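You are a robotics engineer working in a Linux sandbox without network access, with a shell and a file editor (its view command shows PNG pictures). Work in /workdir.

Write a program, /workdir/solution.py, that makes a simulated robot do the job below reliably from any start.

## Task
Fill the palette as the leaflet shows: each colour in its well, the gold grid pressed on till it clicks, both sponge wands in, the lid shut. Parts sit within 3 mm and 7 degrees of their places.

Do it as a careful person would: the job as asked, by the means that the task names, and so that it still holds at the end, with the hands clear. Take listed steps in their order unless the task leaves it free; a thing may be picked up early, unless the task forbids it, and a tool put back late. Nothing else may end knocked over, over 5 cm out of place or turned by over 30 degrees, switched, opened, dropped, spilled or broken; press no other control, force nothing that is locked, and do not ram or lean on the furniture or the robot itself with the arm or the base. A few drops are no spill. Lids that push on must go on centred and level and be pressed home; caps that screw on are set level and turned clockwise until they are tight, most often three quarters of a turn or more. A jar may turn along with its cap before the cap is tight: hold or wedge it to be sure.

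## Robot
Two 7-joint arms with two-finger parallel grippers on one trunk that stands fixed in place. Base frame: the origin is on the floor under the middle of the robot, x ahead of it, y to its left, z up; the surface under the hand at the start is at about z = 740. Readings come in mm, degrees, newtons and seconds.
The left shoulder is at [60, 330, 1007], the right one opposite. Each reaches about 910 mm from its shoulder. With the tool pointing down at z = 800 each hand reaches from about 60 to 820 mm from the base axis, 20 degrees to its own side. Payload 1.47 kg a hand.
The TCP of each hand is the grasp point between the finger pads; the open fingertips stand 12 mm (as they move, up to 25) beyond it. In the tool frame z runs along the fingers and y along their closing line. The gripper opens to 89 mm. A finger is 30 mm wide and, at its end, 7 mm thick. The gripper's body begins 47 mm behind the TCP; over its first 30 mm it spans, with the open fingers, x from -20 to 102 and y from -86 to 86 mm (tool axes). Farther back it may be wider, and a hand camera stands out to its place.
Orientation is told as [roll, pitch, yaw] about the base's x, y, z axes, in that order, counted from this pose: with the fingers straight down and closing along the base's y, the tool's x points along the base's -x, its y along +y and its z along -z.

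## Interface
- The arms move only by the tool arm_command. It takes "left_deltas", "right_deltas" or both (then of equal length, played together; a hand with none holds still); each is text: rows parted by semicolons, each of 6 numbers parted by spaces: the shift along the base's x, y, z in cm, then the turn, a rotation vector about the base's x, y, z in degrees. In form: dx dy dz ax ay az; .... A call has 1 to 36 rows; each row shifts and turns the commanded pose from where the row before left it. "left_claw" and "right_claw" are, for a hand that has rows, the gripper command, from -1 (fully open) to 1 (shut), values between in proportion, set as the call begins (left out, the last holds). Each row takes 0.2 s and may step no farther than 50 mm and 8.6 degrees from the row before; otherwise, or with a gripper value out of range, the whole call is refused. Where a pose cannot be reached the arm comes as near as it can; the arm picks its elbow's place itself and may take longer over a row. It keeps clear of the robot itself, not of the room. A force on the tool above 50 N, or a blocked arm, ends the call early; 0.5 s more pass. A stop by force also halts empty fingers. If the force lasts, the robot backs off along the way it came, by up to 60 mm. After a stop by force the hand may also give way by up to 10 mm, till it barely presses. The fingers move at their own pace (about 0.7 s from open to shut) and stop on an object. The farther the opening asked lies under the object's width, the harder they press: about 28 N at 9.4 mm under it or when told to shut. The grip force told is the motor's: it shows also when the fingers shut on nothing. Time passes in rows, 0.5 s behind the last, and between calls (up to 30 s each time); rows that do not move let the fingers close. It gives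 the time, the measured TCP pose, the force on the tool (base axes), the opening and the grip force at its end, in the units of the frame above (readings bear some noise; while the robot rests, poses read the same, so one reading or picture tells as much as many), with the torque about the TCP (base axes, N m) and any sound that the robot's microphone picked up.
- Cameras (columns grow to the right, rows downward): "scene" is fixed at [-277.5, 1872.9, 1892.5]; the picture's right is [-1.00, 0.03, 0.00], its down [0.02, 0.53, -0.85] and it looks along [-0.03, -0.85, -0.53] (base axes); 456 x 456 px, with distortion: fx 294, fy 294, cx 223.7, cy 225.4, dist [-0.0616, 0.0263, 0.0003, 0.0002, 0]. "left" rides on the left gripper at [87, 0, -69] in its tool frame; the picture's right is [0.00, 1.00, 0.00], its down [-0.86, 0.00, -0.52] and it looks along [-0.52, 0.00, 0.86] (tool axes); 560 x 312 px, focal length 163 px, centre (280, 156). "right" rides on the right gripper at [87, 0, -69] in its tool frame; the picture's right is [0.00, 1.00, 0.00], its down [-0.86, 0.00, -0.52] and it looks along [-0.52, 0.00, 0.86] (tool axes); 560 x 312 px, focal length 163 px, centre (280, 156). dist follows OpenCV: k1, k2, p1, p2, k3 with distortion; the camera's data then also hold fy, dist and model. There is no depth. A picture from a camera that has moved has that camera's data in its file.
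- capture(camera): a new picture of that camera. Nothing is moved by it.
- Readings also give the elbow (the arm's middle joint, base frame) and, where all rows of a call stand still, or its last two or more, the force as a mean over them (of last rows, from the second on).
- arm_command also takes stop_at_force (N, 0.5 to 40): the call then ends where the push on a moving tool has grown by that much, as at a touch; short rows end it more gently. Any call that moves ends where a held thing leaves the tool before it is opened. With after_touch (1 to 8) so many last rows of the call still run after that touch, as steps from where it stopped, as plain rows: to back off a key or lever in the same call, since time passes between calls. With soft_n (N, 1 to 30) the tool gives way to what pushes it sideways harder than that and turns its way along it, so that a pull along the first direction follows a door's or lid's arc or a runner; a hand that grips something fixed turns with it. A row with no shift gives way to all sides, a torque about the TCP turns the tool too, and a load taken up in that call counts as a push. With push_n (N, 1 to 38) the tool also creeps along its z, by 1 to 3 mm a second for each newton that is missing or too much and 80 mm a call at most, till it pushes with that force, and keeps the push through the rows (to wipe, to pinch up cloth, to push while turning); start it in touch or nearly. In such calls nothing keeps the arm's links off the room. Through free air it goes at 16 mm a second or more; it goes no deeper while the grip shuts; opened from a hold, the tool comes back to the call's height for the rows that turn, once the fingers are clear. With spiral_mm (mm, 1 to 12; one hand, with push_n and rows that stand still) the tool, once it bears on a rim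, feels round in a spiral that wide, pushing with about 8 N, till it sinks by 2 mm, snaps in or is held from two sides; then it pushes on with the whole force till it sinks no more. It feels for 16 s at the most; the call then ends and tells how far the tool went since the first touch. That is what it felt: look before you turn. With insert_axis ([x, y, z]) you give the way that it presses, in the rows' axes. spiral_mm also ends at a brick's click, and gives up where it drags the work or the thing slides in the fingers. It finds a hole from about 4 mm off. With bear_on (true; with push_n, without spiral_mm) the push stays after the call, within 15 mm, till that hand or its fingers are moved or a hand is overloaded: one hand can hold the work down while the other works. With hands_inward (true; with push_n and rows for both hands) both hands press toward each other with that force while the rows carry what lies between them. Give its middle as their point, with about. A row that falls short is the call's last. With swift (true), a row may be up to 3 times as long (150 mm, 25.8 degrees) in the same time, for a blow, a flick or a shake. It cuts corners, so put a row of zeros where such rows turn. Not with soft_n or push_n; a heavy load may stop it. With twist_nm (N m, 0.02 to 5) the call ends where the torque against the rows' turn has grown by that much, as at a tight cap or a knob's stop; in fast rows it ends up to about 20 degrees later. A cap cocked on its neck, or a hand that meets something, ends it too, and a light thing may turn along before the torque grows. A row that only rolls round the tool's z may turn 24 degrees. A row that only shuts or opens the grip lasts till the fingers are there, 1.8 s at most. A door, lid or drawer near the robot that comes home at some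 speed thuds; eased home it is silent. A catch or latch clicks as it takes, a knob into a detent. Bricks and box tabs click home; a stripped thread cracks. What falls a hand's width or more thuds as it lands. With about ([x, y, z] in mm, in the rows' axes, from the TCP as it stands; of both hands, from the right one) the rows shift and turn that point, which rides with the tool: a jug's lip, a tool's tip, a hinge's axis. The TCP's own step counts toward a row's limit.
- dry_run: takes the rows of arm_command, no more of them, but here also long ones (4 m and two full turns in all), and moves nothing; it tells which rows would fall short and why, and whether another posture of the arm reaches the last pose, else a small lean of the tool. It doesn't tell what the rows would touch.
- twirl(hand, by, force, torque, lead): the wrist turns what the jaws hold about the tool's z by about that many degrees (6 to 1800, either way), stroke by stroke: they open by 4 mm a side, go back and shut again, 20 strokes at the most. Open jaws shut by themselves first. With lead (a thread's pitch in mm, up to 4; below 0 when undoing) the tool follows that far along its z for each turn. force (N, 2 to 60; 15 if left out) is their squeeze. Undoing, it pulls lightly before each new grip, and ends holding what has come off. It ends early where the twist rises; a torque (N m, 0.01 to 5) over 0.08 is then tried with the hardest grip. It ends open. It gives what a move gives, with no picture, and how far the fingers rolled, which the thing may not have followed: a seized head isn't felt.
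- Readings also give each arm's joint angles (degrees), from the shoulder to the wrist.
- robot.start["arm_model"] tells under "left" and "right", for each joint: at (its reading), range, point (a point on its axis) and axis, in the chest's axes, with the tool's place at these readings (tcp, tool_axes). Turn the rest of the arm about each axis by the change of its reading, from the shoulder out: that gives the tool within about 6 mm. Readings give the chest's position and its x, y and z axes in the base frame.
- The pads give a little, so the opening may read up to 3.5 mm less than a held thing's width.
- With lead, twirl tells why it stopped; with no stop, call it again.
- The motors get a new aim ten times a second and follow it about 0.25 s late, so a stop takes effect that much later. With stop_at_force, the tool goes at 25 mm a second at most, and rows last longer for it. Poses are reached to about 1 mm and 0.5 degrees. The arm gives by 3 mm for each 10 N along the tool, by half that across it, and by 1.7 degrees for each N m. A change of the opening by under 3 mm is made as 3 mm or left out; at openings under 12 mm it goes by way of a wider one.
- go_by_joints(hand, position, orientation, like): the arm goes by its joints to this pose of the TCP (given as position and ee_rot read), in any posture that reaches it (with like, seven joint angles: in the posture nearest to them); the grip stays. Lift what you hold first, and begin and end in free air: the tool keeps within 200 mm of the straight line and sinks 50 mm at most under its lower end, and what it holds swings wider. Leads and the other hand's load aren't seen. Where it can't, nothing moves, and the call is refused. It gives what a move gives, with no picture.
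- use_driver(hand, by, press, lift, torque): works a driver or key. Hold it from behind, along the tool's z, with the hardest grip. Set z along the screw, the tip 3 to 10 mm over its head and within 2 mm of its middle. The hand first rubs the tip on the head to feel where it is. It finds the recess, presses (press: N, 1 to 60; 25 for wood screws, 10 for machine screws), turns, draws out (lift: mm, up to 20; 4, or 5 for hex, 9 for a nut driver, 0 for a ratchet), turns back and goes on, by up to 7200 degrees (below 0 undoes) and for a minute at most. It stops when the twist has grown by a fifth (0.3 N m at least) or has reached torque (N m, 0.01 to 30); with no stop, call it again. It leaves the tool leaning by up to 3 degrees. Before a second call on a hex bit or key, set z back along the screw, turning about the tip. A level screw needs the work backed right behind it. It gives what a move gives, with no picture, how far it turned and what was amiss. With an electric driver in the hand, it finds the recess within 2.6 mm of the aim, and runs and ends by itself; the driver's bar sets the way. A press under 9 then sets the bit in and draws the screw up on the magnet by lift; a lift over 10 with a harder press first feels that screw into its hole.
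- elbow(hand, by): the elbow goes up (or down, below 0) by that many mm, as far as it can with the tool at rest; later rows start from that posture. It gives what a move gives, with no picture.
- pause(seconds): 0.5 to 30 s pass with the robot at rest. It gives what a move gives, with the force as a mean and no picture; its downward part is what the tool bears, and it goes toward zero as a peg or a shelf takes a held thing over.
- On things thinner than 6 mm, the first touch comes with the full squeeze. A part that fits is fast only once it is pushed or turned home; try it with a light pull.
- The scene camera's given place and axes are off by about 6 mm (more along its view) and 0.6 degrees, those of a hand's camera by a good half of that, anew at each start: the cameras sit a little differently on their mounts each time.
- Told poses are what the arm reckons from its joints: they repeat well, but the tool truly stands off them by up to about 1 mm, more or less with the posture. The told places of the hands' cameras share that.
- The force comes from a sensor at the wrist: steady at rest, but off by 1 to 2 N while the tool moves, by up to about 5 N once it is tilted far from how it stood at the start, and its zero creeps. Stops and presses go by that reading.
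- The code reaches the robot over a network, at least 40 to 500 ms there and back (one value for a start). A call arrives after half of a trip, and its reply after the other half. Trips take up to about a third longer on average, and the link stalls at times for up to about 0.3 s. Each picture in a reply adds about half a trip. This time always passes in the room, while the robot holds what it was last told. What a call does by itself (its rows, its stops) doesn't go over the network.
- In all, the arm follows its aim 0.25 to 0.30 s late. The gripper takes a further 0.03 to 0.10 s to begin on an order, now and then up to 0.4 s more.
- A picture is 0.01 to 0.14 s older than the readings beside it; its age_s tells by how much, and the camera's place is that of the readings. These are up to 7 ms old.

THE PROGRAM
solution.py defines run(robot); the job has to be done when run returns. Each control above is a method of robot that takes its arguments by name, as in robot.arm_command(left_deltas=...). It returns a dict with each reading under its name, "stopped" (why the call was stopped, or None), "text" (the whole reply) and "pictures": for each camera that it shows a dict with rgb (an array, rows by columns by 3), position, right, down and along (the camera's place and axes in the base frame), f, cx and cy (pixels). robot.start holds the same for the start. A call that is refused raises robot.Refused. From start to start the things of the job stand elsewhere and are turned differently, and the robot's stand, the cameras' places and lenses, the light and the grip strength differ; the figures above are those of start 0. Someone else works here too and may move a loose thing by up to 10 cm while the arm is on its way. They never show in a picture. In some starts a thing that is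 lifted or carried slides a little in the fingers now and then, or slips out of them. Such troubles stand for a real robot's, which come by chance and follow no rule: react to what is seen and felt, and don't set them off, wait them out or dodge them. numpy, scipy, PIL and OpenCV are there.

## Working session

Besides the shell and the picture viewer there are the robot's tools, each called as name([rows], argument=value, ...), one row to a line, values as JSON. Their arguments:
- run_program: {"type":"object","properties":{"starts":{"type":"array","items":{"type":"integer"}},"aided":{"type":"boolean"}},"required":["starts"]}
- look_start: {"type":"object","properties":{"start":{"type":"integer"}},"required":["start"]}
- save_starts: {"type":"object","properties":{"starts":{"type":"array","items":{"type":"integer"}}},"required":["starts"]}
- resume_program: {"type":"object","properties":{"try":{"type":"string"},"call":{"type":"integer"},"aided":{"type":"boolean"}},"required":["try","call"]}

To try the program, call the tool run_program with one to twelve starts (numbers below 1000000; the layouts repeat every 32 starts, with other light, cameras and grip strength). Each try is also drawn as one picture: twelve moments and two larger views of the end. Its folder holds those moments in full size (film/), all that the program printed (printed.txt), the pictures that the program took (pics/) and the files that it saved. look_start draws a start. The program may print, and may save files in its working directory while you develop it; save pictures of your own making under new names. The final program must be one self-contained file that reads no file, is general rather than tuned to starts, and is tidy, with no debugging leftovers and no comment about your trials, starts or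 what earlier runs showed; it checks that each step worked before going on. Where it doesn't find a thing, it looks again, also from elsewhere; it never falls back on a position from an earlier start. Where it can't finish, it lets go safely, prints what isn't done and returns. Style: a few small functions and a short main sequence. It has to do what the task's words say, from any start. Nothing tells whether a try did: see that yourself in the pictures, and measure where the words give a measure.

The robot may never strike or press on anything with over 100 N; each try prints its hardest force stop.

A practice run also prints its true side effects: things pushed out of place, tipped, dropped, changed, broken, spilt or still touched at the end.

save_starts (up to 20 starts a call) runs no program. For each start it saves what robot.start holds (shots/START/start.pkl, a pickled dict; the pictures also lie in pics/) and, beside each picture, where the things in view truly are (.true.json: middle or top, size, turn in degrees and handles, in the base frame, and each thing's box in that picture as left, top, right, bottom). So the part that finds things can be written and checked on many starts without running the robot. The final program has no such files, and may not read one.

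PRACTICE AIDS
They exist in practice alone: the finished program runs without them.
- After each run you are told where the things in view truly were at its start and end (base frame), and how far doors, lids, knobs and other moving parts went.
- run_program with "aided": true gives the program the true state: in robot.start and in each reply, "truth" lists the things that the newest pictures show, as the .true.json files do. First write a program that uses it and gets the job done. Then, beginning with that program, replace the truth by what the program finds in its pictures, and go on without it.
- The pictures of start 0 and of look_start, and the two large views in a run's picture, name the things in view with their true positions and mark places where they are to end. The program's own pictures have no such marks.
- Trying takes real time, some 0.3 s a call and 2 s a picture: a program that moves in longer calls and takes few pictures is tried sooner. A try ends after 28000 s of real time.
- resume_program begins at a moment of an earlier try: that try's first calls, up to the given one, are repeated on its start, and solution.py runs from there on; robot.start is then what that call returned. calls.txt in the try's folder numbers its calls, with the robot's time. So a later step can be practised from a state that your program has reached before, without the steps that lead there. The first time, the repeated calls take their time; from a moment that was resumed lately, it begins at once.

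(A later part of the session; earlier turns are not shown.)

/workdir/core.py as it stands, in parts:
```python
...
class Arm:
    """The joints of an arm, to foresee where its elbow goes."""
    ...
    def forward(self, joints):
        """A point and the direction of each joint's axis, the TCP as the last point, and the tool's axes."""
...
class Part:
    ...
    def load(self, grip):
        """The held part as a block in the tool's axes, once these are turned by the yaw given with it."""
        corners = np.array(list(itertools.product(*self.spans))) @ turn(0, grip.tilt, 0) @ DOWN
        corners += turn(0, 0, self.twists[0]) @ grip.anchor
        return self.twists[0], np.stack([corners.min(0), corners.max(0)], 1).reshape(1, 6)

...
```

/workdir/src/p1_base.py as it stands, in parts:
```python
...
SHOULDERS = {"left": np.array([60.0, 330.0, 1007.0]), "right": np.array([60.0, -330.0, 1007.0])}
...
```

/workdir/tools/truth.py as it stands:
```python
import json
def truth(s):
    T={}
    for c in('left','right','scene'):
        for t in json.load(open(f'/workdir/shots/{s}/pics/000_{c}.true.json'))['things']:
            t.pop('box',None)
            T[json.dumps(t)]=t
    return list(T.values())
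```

```bash
cd /workdir && cat src/p5_bench.py
```

```text
# ---- The bench ----

FLOOR = [block(np.array([500, 0, TABLE, 0]), (-600, 600), (-900, 900), (-40, 0))]


class Bench:
    """What is known of the things on the bench, and the ways between them."""

    def __init__(self, hands, case):
        self.hands, self.case, self.nest = hands, case, case
        self.active, self.wanted = None, None
        self.lid = LID_OPEN
        self.leaflet = np.array([*at(case, 208, 0, -12), case[3]])
        self.pans = [Pan(colour, well) for colour, well in zip(COLOURS, WELLS)]
        self.grid = Grid("gold grid", (-0.6, 0, 9, 0))
        self.wands = [Wand("inner wand", (-70, 0, 2.5, 90), 8.3), Wand("outer wand", (-84.3, 0, 2.5, 90), 3.0)]
        self.parts = [*self.pans, self.grid, *self.wands]
        self.rest = []
        self.shunned = []
        hands["right"].arm.elbow_bound = case[1] - 270

    def tall_things(self, lid=None):
        """The lid, the leaflet, the row of bottles and the wall, as boxes."""
        hinge = np.array([*at(self.case, *HINGE), self.case[3]])
        return [block(hinge, (-LID_LENGTH - 3, 4), (-64, 64), (-2, 5), turn(0, self.lid if lid is None else lid, 0)),
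                block(self.leaflet, (-6, 100), (-330, 330), (0, 320), turn(0, 27, 0)),
                block(self.case, (-215, 115), (345, 560), (-12, 82)),
                block(self.case, (-400, 500), (-500, -415), (-12, 900))]

    def rest_boxes(self, part=None):
        """The wands' rest: as a whole, or for a wand that has left its notches, as a plate with two ribs."""
        if not isinstance(part, Wand) or part.place is None:
            return [block(wand, (-44, 44), (-18, 18), (-15, 3)) for wand in self.rest]
        if part.lie == FLAT and part.place[2] > TABLE + 12:
            return []
        return [block(wand, x, (-22, 22), (-15, top)) for wand in self.rest
                for x, top in (((-35, 35), -11), ((-26, -18), 3), ((18, 26), 3))]

    def low_things(self, but=None):
        """The case in its nest, the wands' rest and the parts, as boxes."""
        spans = [((-109, 84), (-85, 85), (-12, -6)), ((-104, 72), (-70, 70), (-12, 0)), ((-95, -61), (-61, 61), (0, 8))]
        return ([block(self.case, *span) for span in spans] + self.rest_boxes(but)
                + [block(part.place, *part.spans) for part in self.parts if part is not but and part.place is not None])

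    def heard(self, sound):
        return any(sound in hand.sounds for hand in self.hands.values())

    def all_things(self):
        return FLOOR + self.tall_things() + self.low_things()

    def pose(self, x, y, height, yaw, lean=(0.0, 0.0)):
        """A pose given in the case's axes, at a height over the bench."""
        return make_pose([*at(self.case, x, y)[:2], TABLE + height], self.case[3] + yaw, lean)

    def detours(self, start, goal):
        """Ways from a pose to another, the shortest first: straight, round the case, over the lid."""
        spots = [start[:3], goal[:3]] + [at(self.case, x, y) for x in (-130, -40, 120) for y in (-190, 0, 190)]
        ways = [[goal]]
        for height in (max(start[2], goal[2]), TABLE + 140, TABLE + 235):
            ends = [make_pose([*pose[:2], max(height, pose[2])], pose[3], pose[4:]) for pose in (start, goal)]
            ways.append([*ends, goal])
            for spot in spots:
                first, last = (make_pose([*spot[:2], height], pose[3], pose[4:]) for pose in (start, goal))
                ways += [[ends[0], *middle, ends[1], goal] for middle in ([first], [last], [first, last])]
        for side in (-170, 170):
            first, last = (pose + (0, self.case[1] + side - pose[1], 0, 0, 0, 0) for pose in (start, goal))
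            ways += [[first, goal], [last, goal], [first, last, goal]]
        return sorted(ways, key=lambda way: sum(np.linalg.norm(step[:3]) + abs(step[3]) + 10 * step.any()
                                                for step in np.diff([start, *way], axis=0)))

    def way(self, hand, goal, opening=None):
        """The rows of a way to a pose that keeps clear of things and within the arm's reach, or None."""
        boxes, ends = self.all_things(), np.array([hand.aim, goal])
        room, slack = hand.room(ends, boxes, opening) - 1.5, min(8.0, posture(hand.side, hand.aim)[1] - 2)
        ways = self.detours(hand.aim, goal) if gaps(goal, hand.blocks(opening), self.tall_things())[0] > 0 else []
        for margin, stride in ((12.0, 30.0 if hand.load else 45.0), (2.5, 15.0)):
            for way in ways:
                poses = along([hand.aim, *way], 15)
                needed = np.min(room + 0.2 * np.linalg.norm(poses[:, None, :3] - ends[:, :3], axis=-1), 1)
                if (within_reach(hand.side, poses[1:], slack).all()
                        and np.all(hand.room(poses, boxes, opening) > np.minimum(needed, margin))):
                    return along([hand.aim, *way], stride)
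        return None

    def fly(self, hand, goal, opening=None):
        """Takes a hand to a pose, and minds its elbow on the way."""
        poses = self.way(hand, for_arm(hand.side, goal), opening)
        if poses is None:
            raise Trouble(f"no clear way for the {hand.side} hand")
        while len(poses):
            if hand.good_for(poses) < len(poses) and hand.room(hand.aim, self.all_things())[0] > 18:
                hand.swivel(poses)
            count = max(hand.good_for(poses), 3)
            hand.follow(poses[:count], opening, 48.0)
            poses = poses[count:]

    def park(self, hand):
        spot = np.array([340, 480 if hand.side == "left" else self.case[1] - 260, TABLE + 280])
        self.fly(hand, make_pose(spot, middle_yaw(hand.side, spot) + (-100 if hand.side == "left" else 100)))

    def travel(self, hand, goal, opening=None):
        """Takes a hand to a pose, with the other one out of its way."""
        if hand is not self.active:
            self.park(self.hands["left" if hand.side == "right" else "right"])
            self.active = hand
        self.fly(hand, goal, opening)

    def sightings(self, part, view, height):
        """The places in a view that may be this part's, being no other part's."""
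        taken = [other.place for other in self.parts if other is not part and other.place is not None
                 and type(other) is type(part)]
        return [place for place in part.seen_in(view, self.case, height)
                if all(np.linalg.norm(place[:2] - other[:2]) > 9 for other in taken)]

    def locate(self, part, views):
        """Takes a part to lie flat where the most views show it so. Tells whether any does."""
        seen = [(view.eye, place) for view in views for place in self.sightings(part, view, part.found_at)]
        groups = [[ray for ray in seen if np.linalg.norm(ray[1][:2] - place[:2]) < 22] for _, place in seen]
        if groups:
            _, part.place = min(max(groups, key=len), key=lambda ray: np.linalg.norm(ray[1][:3] - ray[0]))
            part.lie = FLAT
        return bool(groups)

    def stops_round(self, point):
        """Poses from which the working hand's camera sees a point from four sides."""
        hand, stops = self.active, []
        for yaw in middle_yaw(hand.side, point) + np.array([-135, -45, 45, 135]):
            poses = np.array([make_pose(at(np.array([*point[:2], TABLE + height, yaw]), ahead), yaw)
                              for height in (100, 150, 200, 250) for ahead in (0, -60, 60)])
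            good = within_reach(hand.side, poses) & (hand.room(poses, self.all_things(), OPEN) > 12)
            stops += [(hand.side, pose) for pose in poses[good][:1]]
        return stops

    def pale_things(self):
        """What may be taken for a pan's back: the cream pan, the wands' rest and the bench in the grid's openings."""
        cream, grid = self.pans[0].place, self.grid.place
        return ([(cream, 22)] * (cream is not None) + [(np.mean(self.rest or [0 * self.case], 0), 14)]
                + [(at(grid, *well), 9) for well in WELLS if grid is not None])

    def vacant(self, lookalikes, points):
        """Which points are on the bench, before the leaflet and off the lookalikes (places, each with a radius)."""
        apart = [np.linalg.norm(points[..., :2] - place[:2], axis=-1) > radius for place, radius in lookalikes]
        return np.all([on_bench(self.case, points), in_local(self.leaflet, points)[..., 0] < -13, *apart], 0)

    def note_pans(self, view):
        """Takes note of loose pans that a view shows somewhere new."""
        loose = {pan.colour: pan for pan in self.pans if not pan.seated and pan.place is not None and pan.lie == FLAT}
        for colour, place in find_pans(view, self.case, list(loose)).items():
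            if all(np.linalg.norm(place[:2] - pan.place[:2]) > 12 for pan in loose.values()):
                loose[colour].place = place

    def remeasure(self, views):
        """Follows the case within the play that it has in its nest: by its own edges, or by the grid on it."""
        rise, play, *marks = (8, 2.0, GRID_EDGES, GOLDNESS) if self.grid.seated else (0, 1.3, CASE_EDGES, DARKNESS)
        middle = self.nest + (0, 0, rise, 0)
        place = fit_edges(views, middle, *marks) if views else None
        if place is not None:
            self.case = self.nest + np.clip(place - middle, -play, play)

    def workable(self, hand, part, place, grips, tall, low):
        """The grips with which a hand can work at a place, the best first, each with its cost there.

        The hand has to keep off tall things. It costs much if the wrist comes close to them,
        or if the fingers may meet low things as they creep down.
        """
        poses = np.array([[grip.pose(hand.side, place, rise) for grip in grips] for rise in (0, CLEARANCE, HOVER)])
        blocks = hand_blocks(part.approach)
        span, slack, crook, _ = posture(hand.side, poses)
        clear = np.min([gaps(row, blocks, boxes) for row, boxes in zip(poses, (tall, tall + low, tall + low))], 0)
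        room = np.min([clear, gaps(poses[0], blocks, tall + low), *wrist_gaps(hand.side, poses, tall)], 0)
        possible = within_reach(hand.side, poses).all(0) & (clear > 2.5) & (gaps(poses[0], blocks, FLOOR) > 0.2)
        crossing = poses[0, :, 1] * (-1 if hand.side == "left" else 1)
        costs = (np.interp(room, (-20, 2.4, 2.5, 10), (600, 160, 22, 0)) + 0.5 * np.maximum(25 - slack.min(0), 0)
                 + np.maximum(span.max(0) - 625, 0) + 5 * np.maximum(15 - crook.min(0), 0)
                 + 0.4 * np.maximum(crossing - 150, 0))
        for side, pose in self.shunned:
            costs += 80 * (side == hand.side) * (np.abs(poses[2] - pose).max(1) < 20)
        options = [(cost + grip.cost, grip) for cost, grip, good in zip(costs, grips, possible) if good]
        return sorted(options, key=lambda option: option[0])

    def sequels(self, hand, part, place, grip):
        """How a part taken with a grip can be set down where it is wanted, as (cost, grip, place).

        That is in its home; or, for a pan that lies face down, on its edge on the same spot.
        """
        if part.lie == FACE_DOWN:
            grips = [grip._replace(tilt=grip.tilt - 90)] * (grip.tilt == Pan.STEEP)
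            goal, low = np.array([*place[:2], TABLE + 14, place[3]]), self.low_things(part)
        else:
            grips = [Grip(grip.anchor, twist) for twist in part.seat_twists if not grip.tilt]
            goal, low = part.goal(self.case), []
        options = self.workable(hand, part, goal, grips, self.tall_things(LID_OPEN), low) if grips else []
        yaw = grip.pose(hand.side, place)[3]
        return [(cost + abs(put.pose(hand.side, goal)[3] - yaw) / 12, put, goal) for cost, put in options if cost < 160]

    def hidden(self, part):
        """Whether a part lies so close behind the open lid that no good grip gets at it."""
        x, y, _ = in_local(self.case, part.place)
        if x < HINGE[0] or abs(y) > 110:
            return False
        things = self.tall_things(LID_OPEN), self.low_things(part)
        return not any(cost < 32 for hand in self.hands.values()
                       for cost, _ in self.workable(hand, part, part.place, part.grips(), *things))

    def caged(self, part):
        """Whether a part lies in or under the loose grid."""
        if part is self.grid or self.grid.seated or self.grid.place is None:
            return False
        x, y, z = in_local(self.grid.place, part.place)
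        return max(abs(x), abs(y)) < 55 and z < 4.5

    def picks(self, part, place):
        """Ways to take a part from a place, the best first, as (hand, grip, sequel's grip, sequel's place)."""
        options, things = [], (self.tall_things(), self.low_things(part))
        for hand in self.hands.values():
            for cost, grip in self.workable(hand, part, place, part.grips(), *things):
                aside = (90 + abs(grip.tilt) / 2, None, None)
                more, *sequel = min(self.sequels(hand, part, place, grip), key=lambda way: way[0], default=aside)
                options.append((cost + more + 12 * (hand is not self.active), hand, grip, *sequel))
        return [option[1:] for option in sorted(options, key=lambda option: option[0])]

    def free_spot(self, hand, part, grip):
        """A clear place on the bench where a hand can lay a part and a plain grip take it again, and the grip there."""
        long, wide = np.array(part.spans)[:2, 1] + (36 if part.lie in (FACE_DOWN, UPRIGHT) else 18)
        spots = [np.array([*at(self.case, x, y)[:2], TABLE - part.spans[2][0], self.case[3]])
                 for x in np.arange(long - 250, 65, 24) for y in range(-312, 289, 24)]
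        tall, low = self.tall_things(), self.low_things(part) + self.rest_boxes()
        space = np.array([[-long, long, -wide, wide, -50, 0]])
        room = gaps([make_pose([*spot[:2], TABLE + 2], spot[3]) for spot in spots], space, tall + low)
        middle = (hand.aim[:3] + at(self.case, -200)) / 2
        grips = [Grip(grip.anchor, twist, grip.tilt) for twist in part.twists]
        for spot in sorted(itertools.compress(spots, room > 0), key=lambda spot: np.linalg.norm(spot[:3] - middle)):
            options = self.workable(hand, part, spot + (0, 0, 7, 0), grips, tall + low, [])
            if options and any(put and not pick.cost for _, pick, put, _ in self.picks(part, spot)[:1]):
                options.sort(key=lambda pair: pair[0] + abs(pair[1].pose(hand.side, spot)[3] - hand.aim[3]) / 12)
                for _, put in options:
                    if self.way(hand, put.pose(hand.side, spot, HOVER)) is not None:
                        return put, spot
        raise Trouble(f"no free spot for the {part.name}")
```

```bash
cd /workdir && cat src/p6_steps.py
```

```text
# ---- The steps of the job ----

OVER_CASE = ("right", (25, 0, 90, 0))
LEFT_STOPS = (-110, 190, 200, 20), (20, 170, 220, 180), (-90, 180, 150, 100), (-20, 170, 120, 10)
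RIGHT_STOPS = ((-90, -20, 210, -260), (40, -100, 220, -180), (-110, -60, 170, -100), (-20, -190, 200, -20),
               (-130, 0, 110, -10, (0, 15)), (0, 0, 90, 0))
STOPS = [("left", stop) for stop in LEFT_STOPS] + [("right", stop) for stop in RIGHT_STOPS]


def find_case(robot, hands):
    views = [hand.view_of(robot.start) for hand in hands.values()]
    right = hands["right"]
    for change in ((0, 70, 0, -30, 0, 0), (80, 0, 0, 30, 0, 0), (-120, 0, 0, 20, 0, 0), (0, 0, -40, -50, 0, 0)):
        case = spot_case(views)
        if case is not None:
            return case
        right.follow([right.aim + change])
        views.append(right.look())
    raise Stuck("the palette is not to be found")


def tour(bench, stops):
    """The views from those stops (a side, and a pose or its terms in the case's axes) that the hands can get to."""
    views = []
    for side, stop in stops:
        try:
            bench.travel(bench.hands[side], bench.pose(*stop) if isinstance(stop, tuple) else stop, OPEN)
            views.append(bench.hands[side].look())
        except Trouble as trouble:
            print(trouble)
    return views


def survey(bench):
    """Looks the bench over from all sides, calibrates the cameras and finds the things."""
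    views = []
    for side, hand in bench.hands.items():
        own = tour(bench, [stop for stop in STOPS if stop[0] == side])
        hand.mount = calibrate(own, [find_pans(view, bench.case) for view in own])
        views += own
    case = spot_case(views)
    case = None if case is None else fit_edges(views[-6:], case, CASE_EDGES, DARKNESS)
    if case is None:
        raise Trouble("the palette can't be measured")
    bench.case, bench.nest, bench.leaflet = case, case, find_leaflet(views, case)
    for part in bench.parts:
        bench.locate(part, views)
    bench.rest = [wand.place for wand in bench.wands if wand.place is not None]
    return True


def look_round(bench, part, near):
    """Looks for a part from all round a point. Gives whether it was found, and the views."""
    views = tour(bench, bench.stops_round(near))
    twins = [(wand.place, 9) for wand in bench.wands if part in bench.wands and wand is not part
             and wand.place is not None]
    return bool(views) and part.search(views, near, partial(bench.vacant, twins)), views


def look_on_edge(bench, pan, views):
    """Looks in the views for a pan that stands on its edge, and makes sure of it from before its face."""
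    def stand(least):
        for view in views:
            view.blank([*bench.tall_things()[1:], block(bench.case, (-900, -250), (-900, 900), (-13, -11))])
        return find_upright(views, pan.colour, bench.case, partial(bench.vacant, []), least)

    place = stand(0.1)
    if place is None:
        return False
    views = views + tour(bench, bench.stops_round(at(place, 40)))
    return pan.found(stand(0.3), UPRIGHT)


def look_for(bench, part):
    """Looks for a part from all round where it was lost, then from all over the bench, each time a little elsewhere."""
    near = bench.case if part.lost_at is None else part.lost_at
    near = at(np.array([*near[:3], 100 * part.searches]), 90 * (part.searches > 0))
    part.searches += 1
    found, views = look_round(bench, part, near)
    if found:
        return
    overviews = tour(bench, STOPS)
    if bench.locate(part, overviews):
        if part in bench.wands:
            look_round(bench, part, part.place)
        return
    if part in bench.pans and views:
        if look_on_edge(bench, part, views + overviews):
            return
        if part.search_back(views, near, partial(bench.vacant, bench.pale_things())):
            return
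    raise Trouble(f"the {part.name} is not to be found")


def sight(bench, hand, part, distance, angle):
    """Where the hand's camera shows a part, if that is within a distance and an angle of its place. Else None."""
    view, place = hand.look(), part.place
    bench.note_pans(view)
    for seen in bench.sightings(part, view, place[2]):
        if part.is_near(seen, place, distance, angle):
            return np.array([*seen[:3], place[3] + wrap(seen[3] - place[3], part.symmetry)])
    return None


def reach_down(hand, part, grip, place):
    """Lowers the open fingers round a part. Where it lies on the bench, they feel that and take their depth from it."""
    low = grip.pose(hand.side, place)
    spare = gaps(low, hand_blocks(part.approach), FLOOR)[0]
    low[2] -= 2 * (part.lie == ASKEW)
    grounded = spare < 4 and part.lie != ASKEW
    hand.follow([grip.pose(hand.side, place, CLEARANCE)], stride=12.0)
    if hand.touch(low - (0, 0, grounded * (spare + 5), 0, 0, 0), 4.0):
        above = hand.pose()[2] - low[2]
        if above > (3 if part.lie == FLAT else 7):
            raise Trouble(f"the fingers can't get down to the {part.name}")
        low[2] += above + (spare if grounded and above < 3 - spare else 0.7)
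    hand.settle(low)


def take(bench, part):
    """Picks a part up. Gives the hand, and the grip and the place to go on with (None if it has to be laid aside)."""
    for hand, grip, put, goal in bench.picks(part, part.place):
        hover = grip.pose(hand.side, part.place, HOVER)
        if bench.way(hand, hover, part.approach) is not None:
            break
    else:
        raise Trouble(f"there is no way to grip the {part.name}")
    bench.shunned.append((hand.side, hover))
    bench.travel(hand, hover, part.approach)
    place = sight(bench, hand, part, 7.0, 10.0) if part.lie == FLAT else part.place
    if place is None and part.lost_at is None:
        raise Trouble(f"the {part.name} is not where it was")
    if place is None:
        place, part.lie = part.place, ASKEW
    reach_down(hand, part, grip, place)
    if not part.fills(hand.grip(part.squeeze)):
        raise Trouble(f"the fingers missed the {part.name}")
    anchor = (place[:3] - hand.read("position")) @ hand.tool()
    anchor[part.centred_axes] = grip.anchor[part.centred_axes]
    hand.load, part.place, part.lost_at = (part, grip._replace(anchor=anchor)), None, None
    hand.follow([grip.pose(hand.side, place, HOVER)], stride=12.0)
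    return hand, put and put._replace(anchor=anchor), goal


def release(hand, grip, place):
    """Lets the held part go at a place and draws the hand back."""
    part, hand.load = hand.load[0], None
    part.place, part.lie = place, FLAT if part.lie == ASKEW else part.lie
    hand.grip(part.release)
    hand.follow([hand.aim + grip.pose(hand.side, place, HOVER) - grip.pose(hand.side, place)], stride=12.0)


def set_down(bench, hand, grip, spot):
    bench.fly(hand, grip.pose(hand.side, spot, HOVER))
    hand.touch(grip.pose(hand.side, spot, -5.0))
    release(hand, grip, spot)


def tip_over(bench, hand, pan, facing, yaw):
    """With the hand at a yaw, pushes a pan that stands on its edge and faces a certain way over onto its back."""
    strokes = []
    for side, lead in itertools.product(facing + np.array([0, 20, -20, 40, -40]), (23, 14)):
        middle = np.array([*pan.place[:2], max(pan.place[2] - 8, TABLE + 20) + tip_of(0), side])
        fingers = np.abs(turn(0, 0, yaw - side)[0]) @ (15, 8, 0)
        strokes.append([make_pose(at(middle, fingers + x), yaw) for x in (lead, -11)])
    start, end = max(strokes, key=lambda poses: min(*gaps(poses, hand_blocks(0), bench.tall_things()), 4))
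    bench.travel(hand, start + (0, 0, HOVER, 0, 0, 0), 0.0)
    if not hand.touch(for_arm(hand.side, start)):
        hand.play(between(hand.aim, hand.aim + end - start, 2.0), stop_at_force=4.0)
    hand.draw_back(HOVER)
    pan.lose(pan.place)


def lay_aside(bench, hand):
    """Lays the held part on a clear spot of the bench, from where it can be taken anew."""
    part, grip = hand.load
    set_down(bench, hand, *bench.free_spot(hand, part, grip))
    if part.lie == UPRIGHT:
        tip_over(bench, hand, part, hand.aim[3] - grip.twist, hand.aim[3])


def lower_home(bench, hand, part, grip):
    """Lowers the held part into its home, and feels round for that if the part bears on something first.

    The height at which the grid bears tells whether it is on the hinge or on the tray; it is then set off that.
    """
    back = 0.0
    for step in (1.4, 1.1, 0.8, 0.0):
        goal = part.goal(bench.case, back)
        hand.settle(grip.pose(hand.side, goal, CLEARANCE))
        low = grip.pose(hand.side, goal)
        hand.touch(make_pose([*low[:2], bench.case[2] + part.lowest + tip_of(part.width)], low[3]))
        above = hand.pose()[2] - low[2]
        if part is not bench.grid or above < 4.5:
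            break
        back += step if above > 9 else -step
    for feels_left in (3, 2, 1, 0):
        if hand.pose()[2] < low[2] + part.seat_play:
            return
        if feels_left:
            hand.play([hand.aim] * 3, push_n=6.0, spiral_mm=4.0)
            hand.touch(hand.aim - (0, 0, 3, 0, 0, 0))
    raise Trouble(f"the {part.name} does not go in")


def seat(bench, hand, grip):
    """Carries the held part to its home, lets it go there and checks how it sits."""
    part = hand.load[0]
    bench.fly(hand, grip.pose(hand.side, part.goal(bench.case), HOVER))
    hand.follow([grip.pose(hand.side, part.goal(bench.case), CLEARANCE)], stride=12.0)
    view = hand.look()
    anchor = part.seen_held(view, grip.anchor)
    if anchor is None or not part.fills(hand.opening()):
        raise Trouble(f"the {part.name} has moved in the fingers")
    if part in bench.pans:
        bench.remeasure([view])
    grip = grip._replace(anchor=anchor)
    lower_home(bench, hand, part, grip)
    release(hand, grip, part.goal(bench.case))
    hand.grip(part.approach)
    if sight(bench, hand, part, part.leeway, 5.0) is None:
        raise Trouble(f"the {part.name} does not sit right")
    part.seated = True


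def press(bench, x, y, height, force):
    """Presses shut fingertips on what should stand so high over the case's top. Gives how much higher it does."""
    hand = bench.hands["right"]
    low = bench.pose(x, y, CASE_TOP - TABLE + height + tip_of(0), 0)
    bench.travel(hand, low + (0, 0, HOVER, 0, 0, 0), 0.0)
    hand.follow([low + (0, 0, 10, 0, 0, 0)], stride=12.0)
    hand.touch(low - (0, 0, 4, 0, 0, 0))
    hand.play([hand.aim] * 16, push_n=force)
    excess = hand.pose()[2] - low[2]
    hand.draw_back(HOVER)
    return excess


def lid_pose(bench, angle, behind, depth):
    """The right hand's pose with the lid's edge so deep between its fingers, and its middle so far behind the edge."""
    lean = turn(0, 0, bench.case[3]) @ (0, -20, 0)
    offset = turn(*lean) @ turn(0, 0, bench.case[3]) @ (behind, 0, tip_of(24) - depth)
    return for_arm("right", make_pose(lid_edge(bench.case, angle) + offset, bench.case[3] - 90, lean))


def astride(bench, angle, push=0, depth=12.0):
    """The pose astride the standing lid: clear of it (push 0), drawing it on (-1) or pushing it back (1)."""
    slant = 12 * np.tan(np.radians(max(angle - 70, 0)))
    return lid_pose(bench, angle, {0: -slant / 2, -1: -10, 1: 10 - slant}[push], depth)


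def over_lid(bench):
    """Takes the right hand over the lid's edge and measures how far the lid stands open."""
    hand = bench.hands["right"]
    for _ in range(2):
        bench.travel(hand, astride(bench, bench.lid, 0, -30.0), 24.0)
        angle = lid_angle(hand.look(), bench.case)
        if angle is not None and abs(angle - bench.lid) < 3:
            return hand
        bench.lid = angle or LID_OPEN + LID_UPRIGHT - bench.lid
    raise Trouble("the lid is not where it should be")


def swing_lid(bench, angle):
    """Sets the open lid upright, to get at what lies behind it, or leans it back again."""
    if abs(bench.lid - angle) < 5:
        return
    hand, push = over_lid(bench), np.sign(angle - bench.lid)
    end = min(angle, LID_OPEN - 1)
    poses = [astride(bench, bench.lid), *(astride(bench, step, push) for step in np.linspace(bench.lid, end, 5)),
             astride(bench, end), astride(bench, end, 0, -30.0)]
    hand.prepare(poses)
    bench.lid = end
    hand.follow(poses, stride=6.0)
    over_lid(bench)


def shut_lid(bench):
    """Draws the lid on till it tips, eases it down on the front finger and lets it click shut."""
    hand = bench.hands["right"]
    if bench.lid and not bench.heard("click"):
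        over_lid(bench)
        drawing = [astride(bench, bench.lid), *(astride(bench, step, -1) for step in np.linspace(bench.lid, 75, 5)),
                   lid_pose(bench, 65, 10, 12), lid_pose(bench, 55, 10, 12)]
        depths = {55: 13.4, 45: 13.4, 35: 13.4, 25: 12.4, 15: 10.4, 10: 8.4, 5: 6.4, 2: 4.4, 0: 1.4}
        easing = [lid_pose(bench, angle, 21, depth) for angle, depth in depths.items()]
        hand.prepare(drawing + easing)
        hand.follow(drawing, stride=8.0)
        bench.lid = 0.0
        hand.follow(easing, 45.0, 5.0)
        hand.follow([easing[-1] - (8, 0, 0, 0, 0, 0)], stride=2.0)
        hand.follow([hand.aim + (0, 0, 50, 0, 0, 0)])
    bench.lid = 0.0
    if not bench.heard("click"):
        press(bench, -80, 0, 11.5, 12.0)
    return bench.heard("click")


def find_again(bench, part):
    """Finds a lost part. One that is in its home stays there; a pan has to feel so too, and a wand may be in either."""
    look_for(bench, part)
    for owner in bench.wands if part in bench.wands else [part]:
        seems_in = part.lie == ASKEW and not owner.seated and owner.is_home(bench.case, part.place)
        if seems_in and (part not in bench.pans or press(bench, *part.home[:3], 5.0) < 1):
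            part.place, part.lie, part.lost_at = owner.place, owner.lie, owner.lost_at
            owner.place, owner.lie, owner.seated = owner.goal(bench.case), FLAT, True
            return


def move(bench, part, homeward=True):
    """Takes a part to its home if it can go there in one grip, else to where that is easier."""
    hidden = bench.hidden(part)
    swing_lid(bench, LID_UPRIGHT if hidden else LID_OPEN)
    if part.lie == UPRIGHT and not bench.picks(part, part.place):
        tip_over(bench, bench.hands["right"], part, part.place[3], bench.case[3])
        return
    bench.wanted = part
    hand, grip, goal = take(bench, part)
    if hidden or not homeward or grip is None or part.lie in (ASKEW, UPRIGHT):
        lay_aside(bench, hand)
    elif part.lie == FACE_DOWN:
        set_down(bench, hand, grip, goal)
        tip_over(bench, hand, part, hand.aim[3], hand.aim[3])
    else:
        seat(bench, hand, grip)
    bench.wanted = None
    bench.shunned.pop()


def advance(bench, part):
    """Does the next thing that brings a part nearer to its home. Tells whether it is there.

    Whatever part has fallen, or lies close behind the lid, is seen to first.
    """
    loose = [other for other in bench.parts if not other.seated]
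    lost = [other for other in loose if other.place is None and (other is part or other.lost_at is not None)]
    if lost:
        find_again(bench, lost[0])
    elif not part.seated:
        known = [other for other in loose if other.place is not None]
        first = [*(other for other in known if other.lie != FLAT), *filter(bench.hidden, known), part][0]
        if bench.caged(first):
            move(bench, bench.grid, homeward=False)
            first.lose(first.place)
        else:
            move(bench, first)
    return part.seated


def check_pans(bench):
    """Measures the case anew, and takes any seated pan for lost that is not seen in its well."""
    for view in tour(bench, [OVER_CASE]):
        bench.remeasure([view])
        for pan in bench.pans:
            goal = pan.goal(bench.case)
            seen = pan.seen_in(view, bench.case, goal[2])
            if pan.seated and not any(pan.is_near(place, goal, pan.leeway, 7) for place in seen):
                pan.lose(goal)


def lay_grid(bench):
    """Goes on with the grid, and makes sure of the pans before each try. Tells whether it lies over them."""
    grid = bench.grid
    if grid.place is not None and grid.lie == FLAT and not grid.seated:
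        check_pans(bench)
    return all(advance(bench, part) for part in (*bench.pans, grid))


def fit_grid(bench):
    """Lays the grid over the pans and presses on its middle bars till it clicks. If it doesn't, takes it off again."""
    persist(bench, lay_grid)
    for x, force in ((-19, 30.0), (19, 34.0), (-19, 38.0)):
        if not bench.heard("snap"):
            press(bench, x, 0, 9.0, force)
    if bench.heard("snap"):
        bench.remeasure(tour(bench, [OVER_CASE]))
        return True
    bench.grid.lose(bench.case)
    look_for(bench, bench.grid)
    move(bench, bench.grid, homeward=False)
    return False


def check_wands(bench):
    """Takes any wand for lost that is no longer seen in its place, unless a search has just found it there."""
    for wand in [wand for wand in bench.wands if wand.place is not None and wand.lost_at is None]:
        stops = sorted(bench.stops_round(wand.place), key=lambda stop: abs(stop[1][3] - bench.active.aim[3]))
        views = (view for stop in stops[:2] for view in tour(bench, [stop]))
        seen = (place for view in views for place in wand.seen_in(view, bench.case, wand.place[2]))
        if stops and not any(wand.is_near(place, wand.place, 5.0, 7.0) for place in seen):
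            print(f"the {wand.name} has been displaced")
            wand.lose(wand.place)


def lay_wands(bench):
    """Goes on with the wands, and makes sure of both before each try. Tells whether both are in."""
    check_wands(bench)
    loose = [wand for wand in bench.wands if not wand.seated]
    if loose:
        advance(bench, loose[0])
    return not loose


def recover(bench):
    """After a trouble, gets the hand clear and empty. A part that it does not hold has to be looked for."""
    hand, part = bench.active, bench.wanted
    if hand is None:
        return
    if hand.load:
        hand.grip(part.squeeze)
    if part is not None and not hand.holds():
        part.lose(hand.aim if part.place is None else part.place)
        hand.load, bench.wanted = None, None
        hand.grip(max(hand.opening() + 4, part.release))
    hand.draw_back(np.clip(HOVER - hand.room(hand.aim, bench.all_things())[0], 1, HOVER))
    if hand.load:
        lay_aside(bench, hand)
    bench.wanted = None


def persist(bench, step, *arguments, tries=24):
    """Repeats a step till it tells that it is done. After a trouble it recovers first."""
    troubled = False
    for _ in range(tries):
        try:
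            if troubled:
                recover(bench)
            troubled = False
            if step(bench, *arguments):
                return
        except Trouble as trouble:
            print(trouble)
            troubled = True
    raise Stuck("a step failed again and again")


def withdraw(bench):
    """Lets down what is still held, and leaves the right hand high over the palette and the left one aside."""
    hand = bench.active
    if hand.load:
        hand.touch(make_pose([*hand.aim[:2], TABLE], hand.aim[3], hand.aim[4:]))
        hand.grip(hand.load[0].release)
        hand.load = None
        hand.draw_back(HOVER)
    bench.travel(bench.hands["right"], bench.pose(10, 0, 215, 0), OPEN)
    return True


def run(robot):
    hands, bench = {side: Hand(robot, side) for side in SHOULDERS}, None
    try:
        bench = Bench(hands, find_case(robot, hands))
        persist(bench, survey, tries=2)
        for pan in bench.pans:
            persist(bench, advance, pan)
        persist(bench, fit_grid, tries=4)
        persist(bench, lay_wands, tries=32)
        persist(bench, shut_lid, tries=5)
    except (Stuck, Trouble) as reason:
        left = [f"the {part.name} is not in" for part in bench.parts if not part.seated] if bench else ["no part is in"]
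        print(f"Not done, as {reason}:", ", ".join([*left, "the lid is not shut."]))
    if bench and bench.active:
        with suppress(Stuck):
            persist(bench, withdraw, tries=3)
```

```bash
cd /workdir && cat tools/edgesol.py; cat tools/dv.py; cat tools/offl.py
```

```text
import sys,time; sys.path[:0]=['/workdir','/workdir/tools']
import core, numpy as np
from rec import Rec
import spy
from core import at,TABLE,for_arm,Trouble,Grip,at_fingertips,UPRIGHT,FACE_DOWN,FLAT,HOVER
class Slab(core.Pan):
    squeeze,width,release,approach=0.0,8.0,20.0,30.0
    def grips(s): return [Grip(at_fingertips(8,12.0),t) for t in(90,270)]
    def fills(s,w): return 4<w<11
def run(robot):
    robot=Rec(robot); spy.install(core,robot)
    rng=np.random.default_rng(int(abs(robot.start['right_position'][0])*10+abs(robot.start['left_position'][1])*1000)+int(robot.start['pictures']['left']['rgb'][100,100].sum()))
    move=core.move; done=[]; chosen=set(rng.choice(9,3,replace=False))
    def stage(bench,part):
        core.swing_lid(bench,core.LID_OPEN); part.lie=FACE_DOWN; bench.wanted=part
        try:
            for k in range(3):
                hand,grip,goal=core.take(bench,part)
                if grip is not None: break
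                core.lay_aside(bench,hand)
            core.set_down(bench,hand,grip,goal)
        finally: part.lie=FLAT
        place=np.array([*goal[:2],TABLE+28,hand.aim[3]+180]); part.place,part.lie=place,UPRIGHT
        mode=rng.choice(['bench','faces','sides','hinge','hinge','hinge','hinge sides']); core.print('MODE',mode,part.name,place.round())
        if mode!='bench':
            old=part.__class__,part.least_width
            if 'sides' not in mode: part.__class__,part.least_width=Slab,3.0
            try:
                hand,_,_=core.take(bench,part); grip=hand.load[1]
                for k in range(200):
                    x,y=(rng.uniform(28,50),rng.uniform(-50,50)) if 'hinge' in mode else (rng.uniform(-85,50),rng.uniform(-52,52))
                    place=np.array([*at(bench.case,x,y,28+8*(x<-58)),rng.uniform(0,360)])
                    if any(p.seated and np.abs(p.place[:2]-place[:2]).max()<26 for p in bench.pans) and k<150: continue
                    g=grip._replace(roll=0.0)
                    if bench.workable(hand,part,place,[g],bench.tall_things(),[]) and bench.way(hand,g.pose(hand.side,place,HOVER)) is not None: break
                bench.fly(hand,g.pose(hand.side,place,HOVER)); hand.touch(g.pose(hand.side,place,-8.0)); core.release(hand,g,place)
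                core.print('STAGED',part.name,place.round(),'rel',round(x),round(y))
            finally: part.__class__,part.least_width=old
        part.lie=FLAT; part.place=place+(*rng.uniform(-40,40,2),0,0)
        raise Trouble('staged')
    def m2(bench,part,homeward=True):
        if part in bench.pans and bench.pans.index(part) in chosen and part not in done and part.lie==FLAT and not bench.hidden(part):
            done.append(part); stage(bench,part)
        return move(bench,part,homeward)
    core.move=m2
    core.fit_grid=lambda b:True
    adv=core.advance; extra=rng.integers(3); core.print('CHOSEN',chosen,extra)
    core.advance=lambda b,p:adv(b,p) if b.pans.index(p) in chosen or b.pans.index(p)==extra else True
    core.lay_wands=core.shut_lid=lambda b:True
    core.run(robot)
import sys,pickle,glob,os; sys.path[:0]=['/workdir','/workdir/tools']
import numpy as np,cv2
def build():
    s='\n\n'.join(open(f).read().rstrip('\n')+'\n' for f in sorted(glob.glob('/workdir/src/p*.py')))
    if open('/workdir/core.py').read()!=s: open('/workdir/core.py','w').write(s)
build()
from core import *
from truth import truth
def pkl_view(f,mount=np.zeros(6)):
    p=pickle.load(open(f,'rb')); v=View(p,p['tcp'],p['R'],p['w'],np.array(mount,float)); v.truth=p.get('truth'); return v
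def start_views(s):
    d=pickle.load(open(f'/workdir/shots/{s}/start.pkl','rb'))
    return [View(d['pictures'][h],np.array(d[h+'_position']),Rotation.from_euler('xyz',d[h+'_ee_rot'],degrees=True).as_matrix()@DOWN,d[h+'_grip_width']) for h in('left','right')]
def sheet(out,ims,cols,sc=1,labels=None):
    h=max(i.shape[0] for i in ims);w=max(i.shape[1] for i in ims);o=[]
    for k,i in enumerate(ims):
        i=np.clip(i,0,255).astype(np.uint8)
        if i.ndim==2:i=np.dstack([i]*3)
        b=np.zeros((h,w,3),np.uint8);b[:i.shape[0],:i.shape[1]]=i
        b=cv2.resize(b,None,fx=sc,fy=sc,interpolation=cv2.INTER_CUBIC if sc>=1 else cv2.INTER_AREA)
        if labels: cv2.putText(b,str(labels[k]),(3,14),0,.5,(255,255,0),1)
        o.append(b)
    while len(o)%cols:o.append(o[0]*0)
    cv2.imwrite(out,np.vstack([np.hstack(o[i:i+cols]) for i in range(0,len(o),cols)])[...,::-1])
def case_true(s):
    for t in truth(s%32):
        c=t['centre']
        if t['name']=='palette case': return np.array([c[0]+13.5,c[1]])
    for t in truth(s%32):
        c=t['centre']
        if t['name']=='palette lid': return np.array([c[0]-109+13.5,c[1]])
        if t['name']=='balm stick': return np.array([c[0]+176+13.5,c[1]-370])
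from rec import load
ORDER='cream yellow orange pink red brown green blue purple'.split()
TOURLOGS=[f'/workdir/runs/014_start{s}/log.pkl' for s in(4,7,15,17,25,26,29)]+[f'/workdir/runs/016_start{s}/log.pkl' for s in(0,8,11,21,28,47)]
def view_of(r,h,mount=np.zeros(6)):
    v=View(r['pictures'][h],np.array(r[h+'_position']),Rotation.from_euler('xyz',r[h+'_ee_rot'],degrees=True).as_matrix()@DOWN,r[h+'_grip_width'],mount); v.side=h; v.truth=r.get('truth'); return v
def views_in(L,only=None):
    V=[]
    for n,(k,a,r) in enumerate(L):
        if 'right_position' in r: last=r
        if k=='capture' and (only is None or n in only): V.append(view_of({**last,**r},a['camera'])); V[-1].call=n
    return V
def tour(f):
    L=load(f); V=views_in(L)
    T={}
    for k,a,r in L:
        for t in r.get('truth',[]):
            n=t['name'].split()[0] if 'pan' in t['name'] else t['name']
            if n=='sponge wand':
                n='wand0' if 'wand0' not in T or np.allclose(T['wand0']['centre'],t['centre'],atol=3) else 'wand1'
            T.setdefault(n,t)
    return V,T,L[0][2]
"""dev: views and a bench from the pictures saved by a plain run"""
from dv import *
import json,core
from PIL import Image
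C=np.array([[0,1,0],[-0.8572,0,-0.5150],[-0.5150,0,0.8572]]).T
def pic_view(run,n,w=89.0,mount=np.zeros(6)):
    p=json.load(open(f'/workdir/runs/{run}/pics/{n}.json')); p['rgb']=np.array(Image.open(f'/workdir/runs/{run}/pics/{n}.png').convert('RGB'))
    A=np.array([p['right'],p['down'],p['along']]).T; R=Rotation.from_matrix(A@C.T).as_matrix()
    v=View(p,np.array(p['position'])-R@(87,0,-69),R,w,mount); v.side=n.split('_')[1]; v.name=n; return v
def names(run): return sorted(os.path.basename(f)[:-4] for f in glob.glob(f'/workdir/runs/{run}/pics/*.png') if 'scene' not in f)
class FakeRobot:
    class Refused(Exception): pass
    def __init__(s): s.start=pickle.load(open('/workdir/shots/0/start.pkl','rb'))
def bench_of(run):
    ns=[n for n in names(run) if not n.startswith('000')][:10]
    V=[pic_view(run,n) for n in ns]; rb=FakeRobot()
    hands={s:Hand(rb,s) for s in SHOULDERS}
    b=Bench(hands,spot_case(V)); q=[[v for v in V if v.side==s] for s in hands]
    old=core.tour; core.tour=lambda *a:q.pop(0)
    try: survey(b)
    finally: core.tour=old
    b.active=hands['right']; return b
```

```bash
cd /workdir && ls runs/048_start3027; head -c 1500 runs/048_start3027/trace.txt; echo; cat tools/rec.py; cat tools/spy.py; ls runs/*/log.pkl | wc -l; ls runs/*/log.pkl | tail -40 | tr '\n' ' '
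```

```text
calls.txt
film
film.png
log.pkl
pics
printed.txt
solution.py
trace.txt
# PRINT CHOSEN {np.int64(8), np.int64(0), np.int64(5)} 2
# > survey .
1 go_ r 1  1.3 [417.6,-333.0,1028.5] [0.0,0.0,0.0] F[0.0,-0.3,0.1] w 88.8   | J[-53,-34,41,129,22,78,159]
2 arm r 31  8.3 [351.5,-330.2,1023.2] [-0.1,0.2,-126.5] F[-0.1,0.0,-0.1] w 88.8   | J[3,-37,-3,140,-1,77,-52]
3 go_ r 1  9.7 [351.5,-329.8,1023.3] [-0.1,0.2,-126.5] F[0.0,0.0,0.1] w 88.8   | J[-16,-38,12,140,8,78,-62]
4 arm r 8  12.1 [340.2,-329.4,1020.5] [0.1,-0.3,-79.8] F[0.0,0.1,0.0] w 88.8   | J[-3,-40,3,142,2,77,-102]
5 arm l 5 claw=-1.0 14.0 [424.7,121.2,940.4] [0.1,-0.1,20.0] F[-0.1,0.2,0.2] w 88.8   | J[34,-8,-4,130,-1,58,-130]
6 capture left taken
7 arm l 22 claw=-1.0 19.6 [554.8,99.8,958.8] [0.1,0.1,-180.0] F[0.1,-0.1,0.1] w 88.8   | J[32,15,-8,100,2,65,23]
8 capture left taken
9 arm l 12 claw=-1.0 23.3 [444.3,109.7,889.4] [0.0,0.0,100.0] F[0.3,-0.1,0.1] w 88.8   | J[30,1,0,130,0,50,-50]
10 capture left taken
11 arm l 13 claw=-1.0 27.1 [514.4,99.9,859.8] [0.0,0.0,10.1] F[0.0,0.0,0.1] w 88.8   | J[26,15,1,117,0,48,-143]
12 capture left taken
13 arm l 14  32.8 [339.5,480.4,1019.6] [-0.2,0.3,108.3] F[0.0,-0.1,0.3] w 88.8   | J[-7,-34,-17,137,-9,75,-91]
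14 go_ r 1  34.0 [340.3,-329.5,1020.5] [0.1,-0.3,-79.9] F[-0.3,0.0,0.0] w 88.8   | J[0,-40,0,142,0,77,-100]
15 arm r 18 claw=-1.0 38.4 [416.7,-151.6,969.1] [0.3,0.0,147.2] F[-0.2,0.1,0.0] w 88.8   | J[-24,-20,46,130,16,65,46]
16 go_ r 1  40.4 [416.5,-151.9,969.1] [0.2,0.0,147.1] F[-0.2,-0.1,-0.2] w 88.8   | J[26,-13,1,131,0,63,59]
17 arm r 8 claw=-
"""dev proxy: logs every call, pickles replies for offline replay; can replay the first calls of a log"""
import pickle,time,numpy as np
class Rec:
    def __init__(s,robot,name='log.pkl',replay=None,upto=0):
        s._r=robot; s.Refused=robot.Refused; s.f=open(name,'wb'); s.n=0; s.t=open('trace.txt','w')
        s.old=load(f'/workdir/runs/{replay}/log.pkl')[:upto+1] if replay else []
        s.start=s.old[0][2] if replay else robot.start; s.upto=upto; s.last=None
        pickle.dump(('start',{},s.start),s.f)
    def __getattr__(s,k):
        def call(**a):
            if s.n<s.upto:
                k0,a0,r=s.old[s.n+1]
                assert k0==k,(s.n+1,k0,k)
            else: r=getattr(s._r,k)(**a)
            s.n+=1; s.last=r
            pickle.dump((k,a,r),s.f); s.f.flush()
            h=a.get('hand') or a.get('camera') or ('left' if 'left_deltas' in a else 'right')
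            if h+'_position' in r:
                n=len(a.get(h+'_deltas','').split(';'))
                o=' '.join(f"{x.replace('stop_at_force','saf').split('_')[-1]}={round(y,2)}" for x,y in a.items() if isinstance(y,(int,float)))
                c=lambda v:str(v).replace(' ','')
                print(s.n,k[:3],h[0],n,o,r['clock'],c(r[h+'_position']),c(r[h+'_ee_rot']),'F'+c(r[h+'_contact_force']),'w',r[h+'_grip_width'],(r['stopped'] or '').replace('stopped in row','STOP')[:70],r.get('heard',''),'| J'+c([round(v) for v in r[h+'_joint angles']]),file=s.t,flush=True)
            else: print(s.n,k,h,r.get('text','')[:200].replace('\n',' '),file=s.t,flush=True)
            return r
        return call
def load(f):
    out=[]
    with open(f,'rb') as h:
        while True:
            try: out.append(pickle.load(h))
            except (EOFError,pickle.UnpicklingError): return out
"""dev: notes in trace.txt on entering the steps, and truth comparisons"""
import numpy as np,time,builtins
def install(core,robot):
    t=robot.t
    def note(*a): print('#',*a,file=t,flush=True)
    def pr(*a): builtins.print(f'[{robot.n}]',*a); note('PRINT',*a)
    core.print=pr
    def fmt(x):
        if isinstance(x,np.ndarray): return str(x.round(1).tolist())
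        if isinstance(x,core.Grip): return f'G({fmt(x.anchor)},{x.twist},{x.tilt},{x.roll})'
        if isinstance(x,core.Part): return f'{x.name}@{fmt(x.place)}'
        if isinstance(x,core.Hand): return x.side
        if isinstance(x,(tuple,list)): return '('+','.join(map(fmt,x))+')'
        if isinstance(x,(core.Bench,core.View)): return '.'
        if isinstance(x,float): return f'{x:.2f}'
        return str(x)
    def wrapf(owner,name,extra=None):
        f=getattr(owner,name)
        def g(*a,**k):
            note('>',name,*map(fmt,a)); t0=time.process_time()
            r=f(*a,**k); note('<',name,fmt(r),extra(*a) if extra else '',f'cpu {time.process_time()-t0:.1f}'); return r
        setattr(owner,name,g)
    for n in 'sight take release lay_aside lower_home seat press over_lid shut_lid recover lid_angle tip_over set_down check_pans'.split(): wrapf(core,n)
    wrapf(core,'look_for',lambda b,p:fmt(p)+' '+p.lie)
    wrapf(core,'survey',lambda b:fmt([b.case,b.leaflet,*b.parts]))
    wrapf(core.Bench,'remeasure',lambda b,*a:fmt(b.case))
    for c in(core.Pan,core.Wand): wrapf(c,'seen_held')
153
runs/040_start2015/log.pkl runs/040_start2016/log.pkl runs/040_start2017/log.pkl runs/040_start2018/log.pkl runs/040_start2019/log.pkl runs/040_start2020/log.pkl runs/040_start2021/log.pkl runs/040_start2022/log.pkl runs/040_start2023/log.pkl runs/044_start3000/log.pkl runs/044_start3001/log.pkl runs/044_start3002/log.pkl runs/044_start3003/log.pkl runs/044_start3004/log.pkl runs/044_start3005/log.pkl runs/044_start3006/log.pkl runs/044_start3007/log.pkl runs/044_start3008/log.pkl runs/044_start3009/log.pkl runs/045_start3001/log.pkl runs/045_start3004/log.pkl runs/045_start3005/log.pkl runs/045_start3008/log.pkl runs/045_start3010/log.pkl runs/045_start3011/log.pkl runs/045_start3012/log.pkl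 runs/045_start3013/log.pkl runs/047_start3020/log.pkl runs/047_start3021/log.pkl runs/047_start3022/log.pkl runs/047_start3023/log.pkl runs/047_start3024/log.pkl runs/047_start3025/log.pkl runs/048_start3025/log.pkl runs/048_start3026/log.pkl runs/048_start3027/log.pkl runs/048_start3028/log.pkl runs/048_start3029/log.pkl runs/048_start3030/log.pkl runs/048_start3031/log.pkl 
```

```bash
cd /workdir && cat > tools/t76.py <<'EOF'
"""elbow x and span over traces"""
from dv import *
import re
rb=pickle.load(open('/workdir/shots/0/start.pkl','rb'))
arms={s[0]:Arm(rb,s) for s in SHOULDERS}
for pat in sys.argv[1:]:
  for f in sorted(glob.glob(f'/workdir/runs/{pat}/trace.txt')):
    rows=[]
    for l in open(f):
        m=re.match(r'(\d+) (\w+) ([lr]) .*?\[([-\d.,]+)\] \[([-\d.,]+)\].*J\[([-\d,]+)\]',l)
        if not m: continue
        h=m[3]; J=np.array(eval(m[6]),float); P=arms[h].forward(J)[0]
        rows.append((P[3,0],int(m[1]),h,J[3],np.linalg.norm(P[4]-P[1]),m[4],m[5],P[3].round()))
    rows.sort(key=lambda r:r[0])
    print(f.split('/')[-2],' | '.join(f'{r[0]:.0f} c{r[1]}{r[2]} j4={r[3]:.0f}' for r in rows[:4]))
EOF
python tools/t76.py '040_start20*' '048*' '047*'
```

```text
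040_start2012 -89 c135r j4=142 | -84 c1r j4=142 | -84 c193r j4=142 | -72 c10l j4=136
040_start2013 -88 c12r j4=142 | -88 c64r j4=142 | -88 c50r j4=142 | -87 c297r j4=142
040_start2014 -88 c4r j4=142 | -88 c14r j4=142 | -88 c246r j4=142 | -85 c316l j4=135
040_start2015 -88 c12r j4=142 | -88 c128r j4=143 | -88 c274r j4=142 | -88 c235r j4=143
040_start2016 -88 c13r j4=143 | -88 c209r j4=142 | -88 c254r j4=142 | -87 c3r j4=142
040_start2017 -88 c1r j4=142 | -64 c310l j4=137 | -63 c258r j4=142 | -59 c180r j4=141
040_start2018 -88 c228r j4=142 | -86 c4r j4=142 | -86 c14r j4=142 | -79 c2r j4=139
040_start2019 -88 c12r j4=142 | -81 c2r j4=142 | -68 c11l j4=137 | -13 c1r j4=129
040_start2020 -88 c238r j4=142 | -87 c12r j4=141 | -81 c2r j4=142 | -76 c280l j4=136
040_start2021 -88 c14r j4=142 | -88 c224r j4=143 | -88 c180r j4=143 | -85 c4r j4=142
040_start2022 -88 c12r j4=142 | -85 c2r j4=142 | -84 c264r j4=142 | -64 c298l j4=137
040_start2023 -76 c11r j4=140 | -68 c1r j4=140 | -56 c10l j4=137 | 34 c16r j4=140
048_start3025 -88 c170r j4=142 | -88 c213r j4=142 | -87 c12r j4=142 | -87 c341r j4=142
048_start3026 -88 c12r j4=143 | -88 c107r j4=142 | -88 c117r j4=142 | -87 c2r j4=143
048_start3027 -175 c352r j4=168 | -146 c353r j4=168 | -129 c354r j4=168 | -88 c14r j4=142
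048_start3028 -87 c342r j4=142 | -87 c12r j4=142 | -87 c113r j4=142 | -84 c218r j4=142
048_start3029 -101 c430r j4=168 | -88 c14r j4=142 | -88 c172r j4=142 | -88 c343r j4=142
048_start3030 -88 c12r j4=142 | -88 c239r j4=142 | -88 c93r j4=142 | -88 c103r j4=142
048_start3031 -87 c3r j4=142 | -84 c182r j4=142 | -84 c354r j4=142 | -84 c2r j4=134
047_start3020 -87 c73r j4=142 | -87 c1r j4=141 | -84 c254r j4=142 | -83 c63r j4=142
047_start3021 -88 c134r j4=142 | -88 c186r j4=142 | -88 c14r j4=142 | -88 c4r j4=142
047_start3022 -88 c12r j4=142 | -88 c2r j4=142 | -88 c89r j4=143 | -86 c207r j4=142
047_start3023 -133 c147r j4=152 | -104 c148r j4=153 | -91 c149r j4=148 | -88 c4r j4=142
047_start3024 -88 c12r j4=142 | -88 c180r j4=143 | -88 c2r j4=142 | -87 c132r j4=142
047_start3025 -88 c144r j4=142 | -88 c12r j4=141 | -87 c522r j4=142 | -87 c199r j4=142
```

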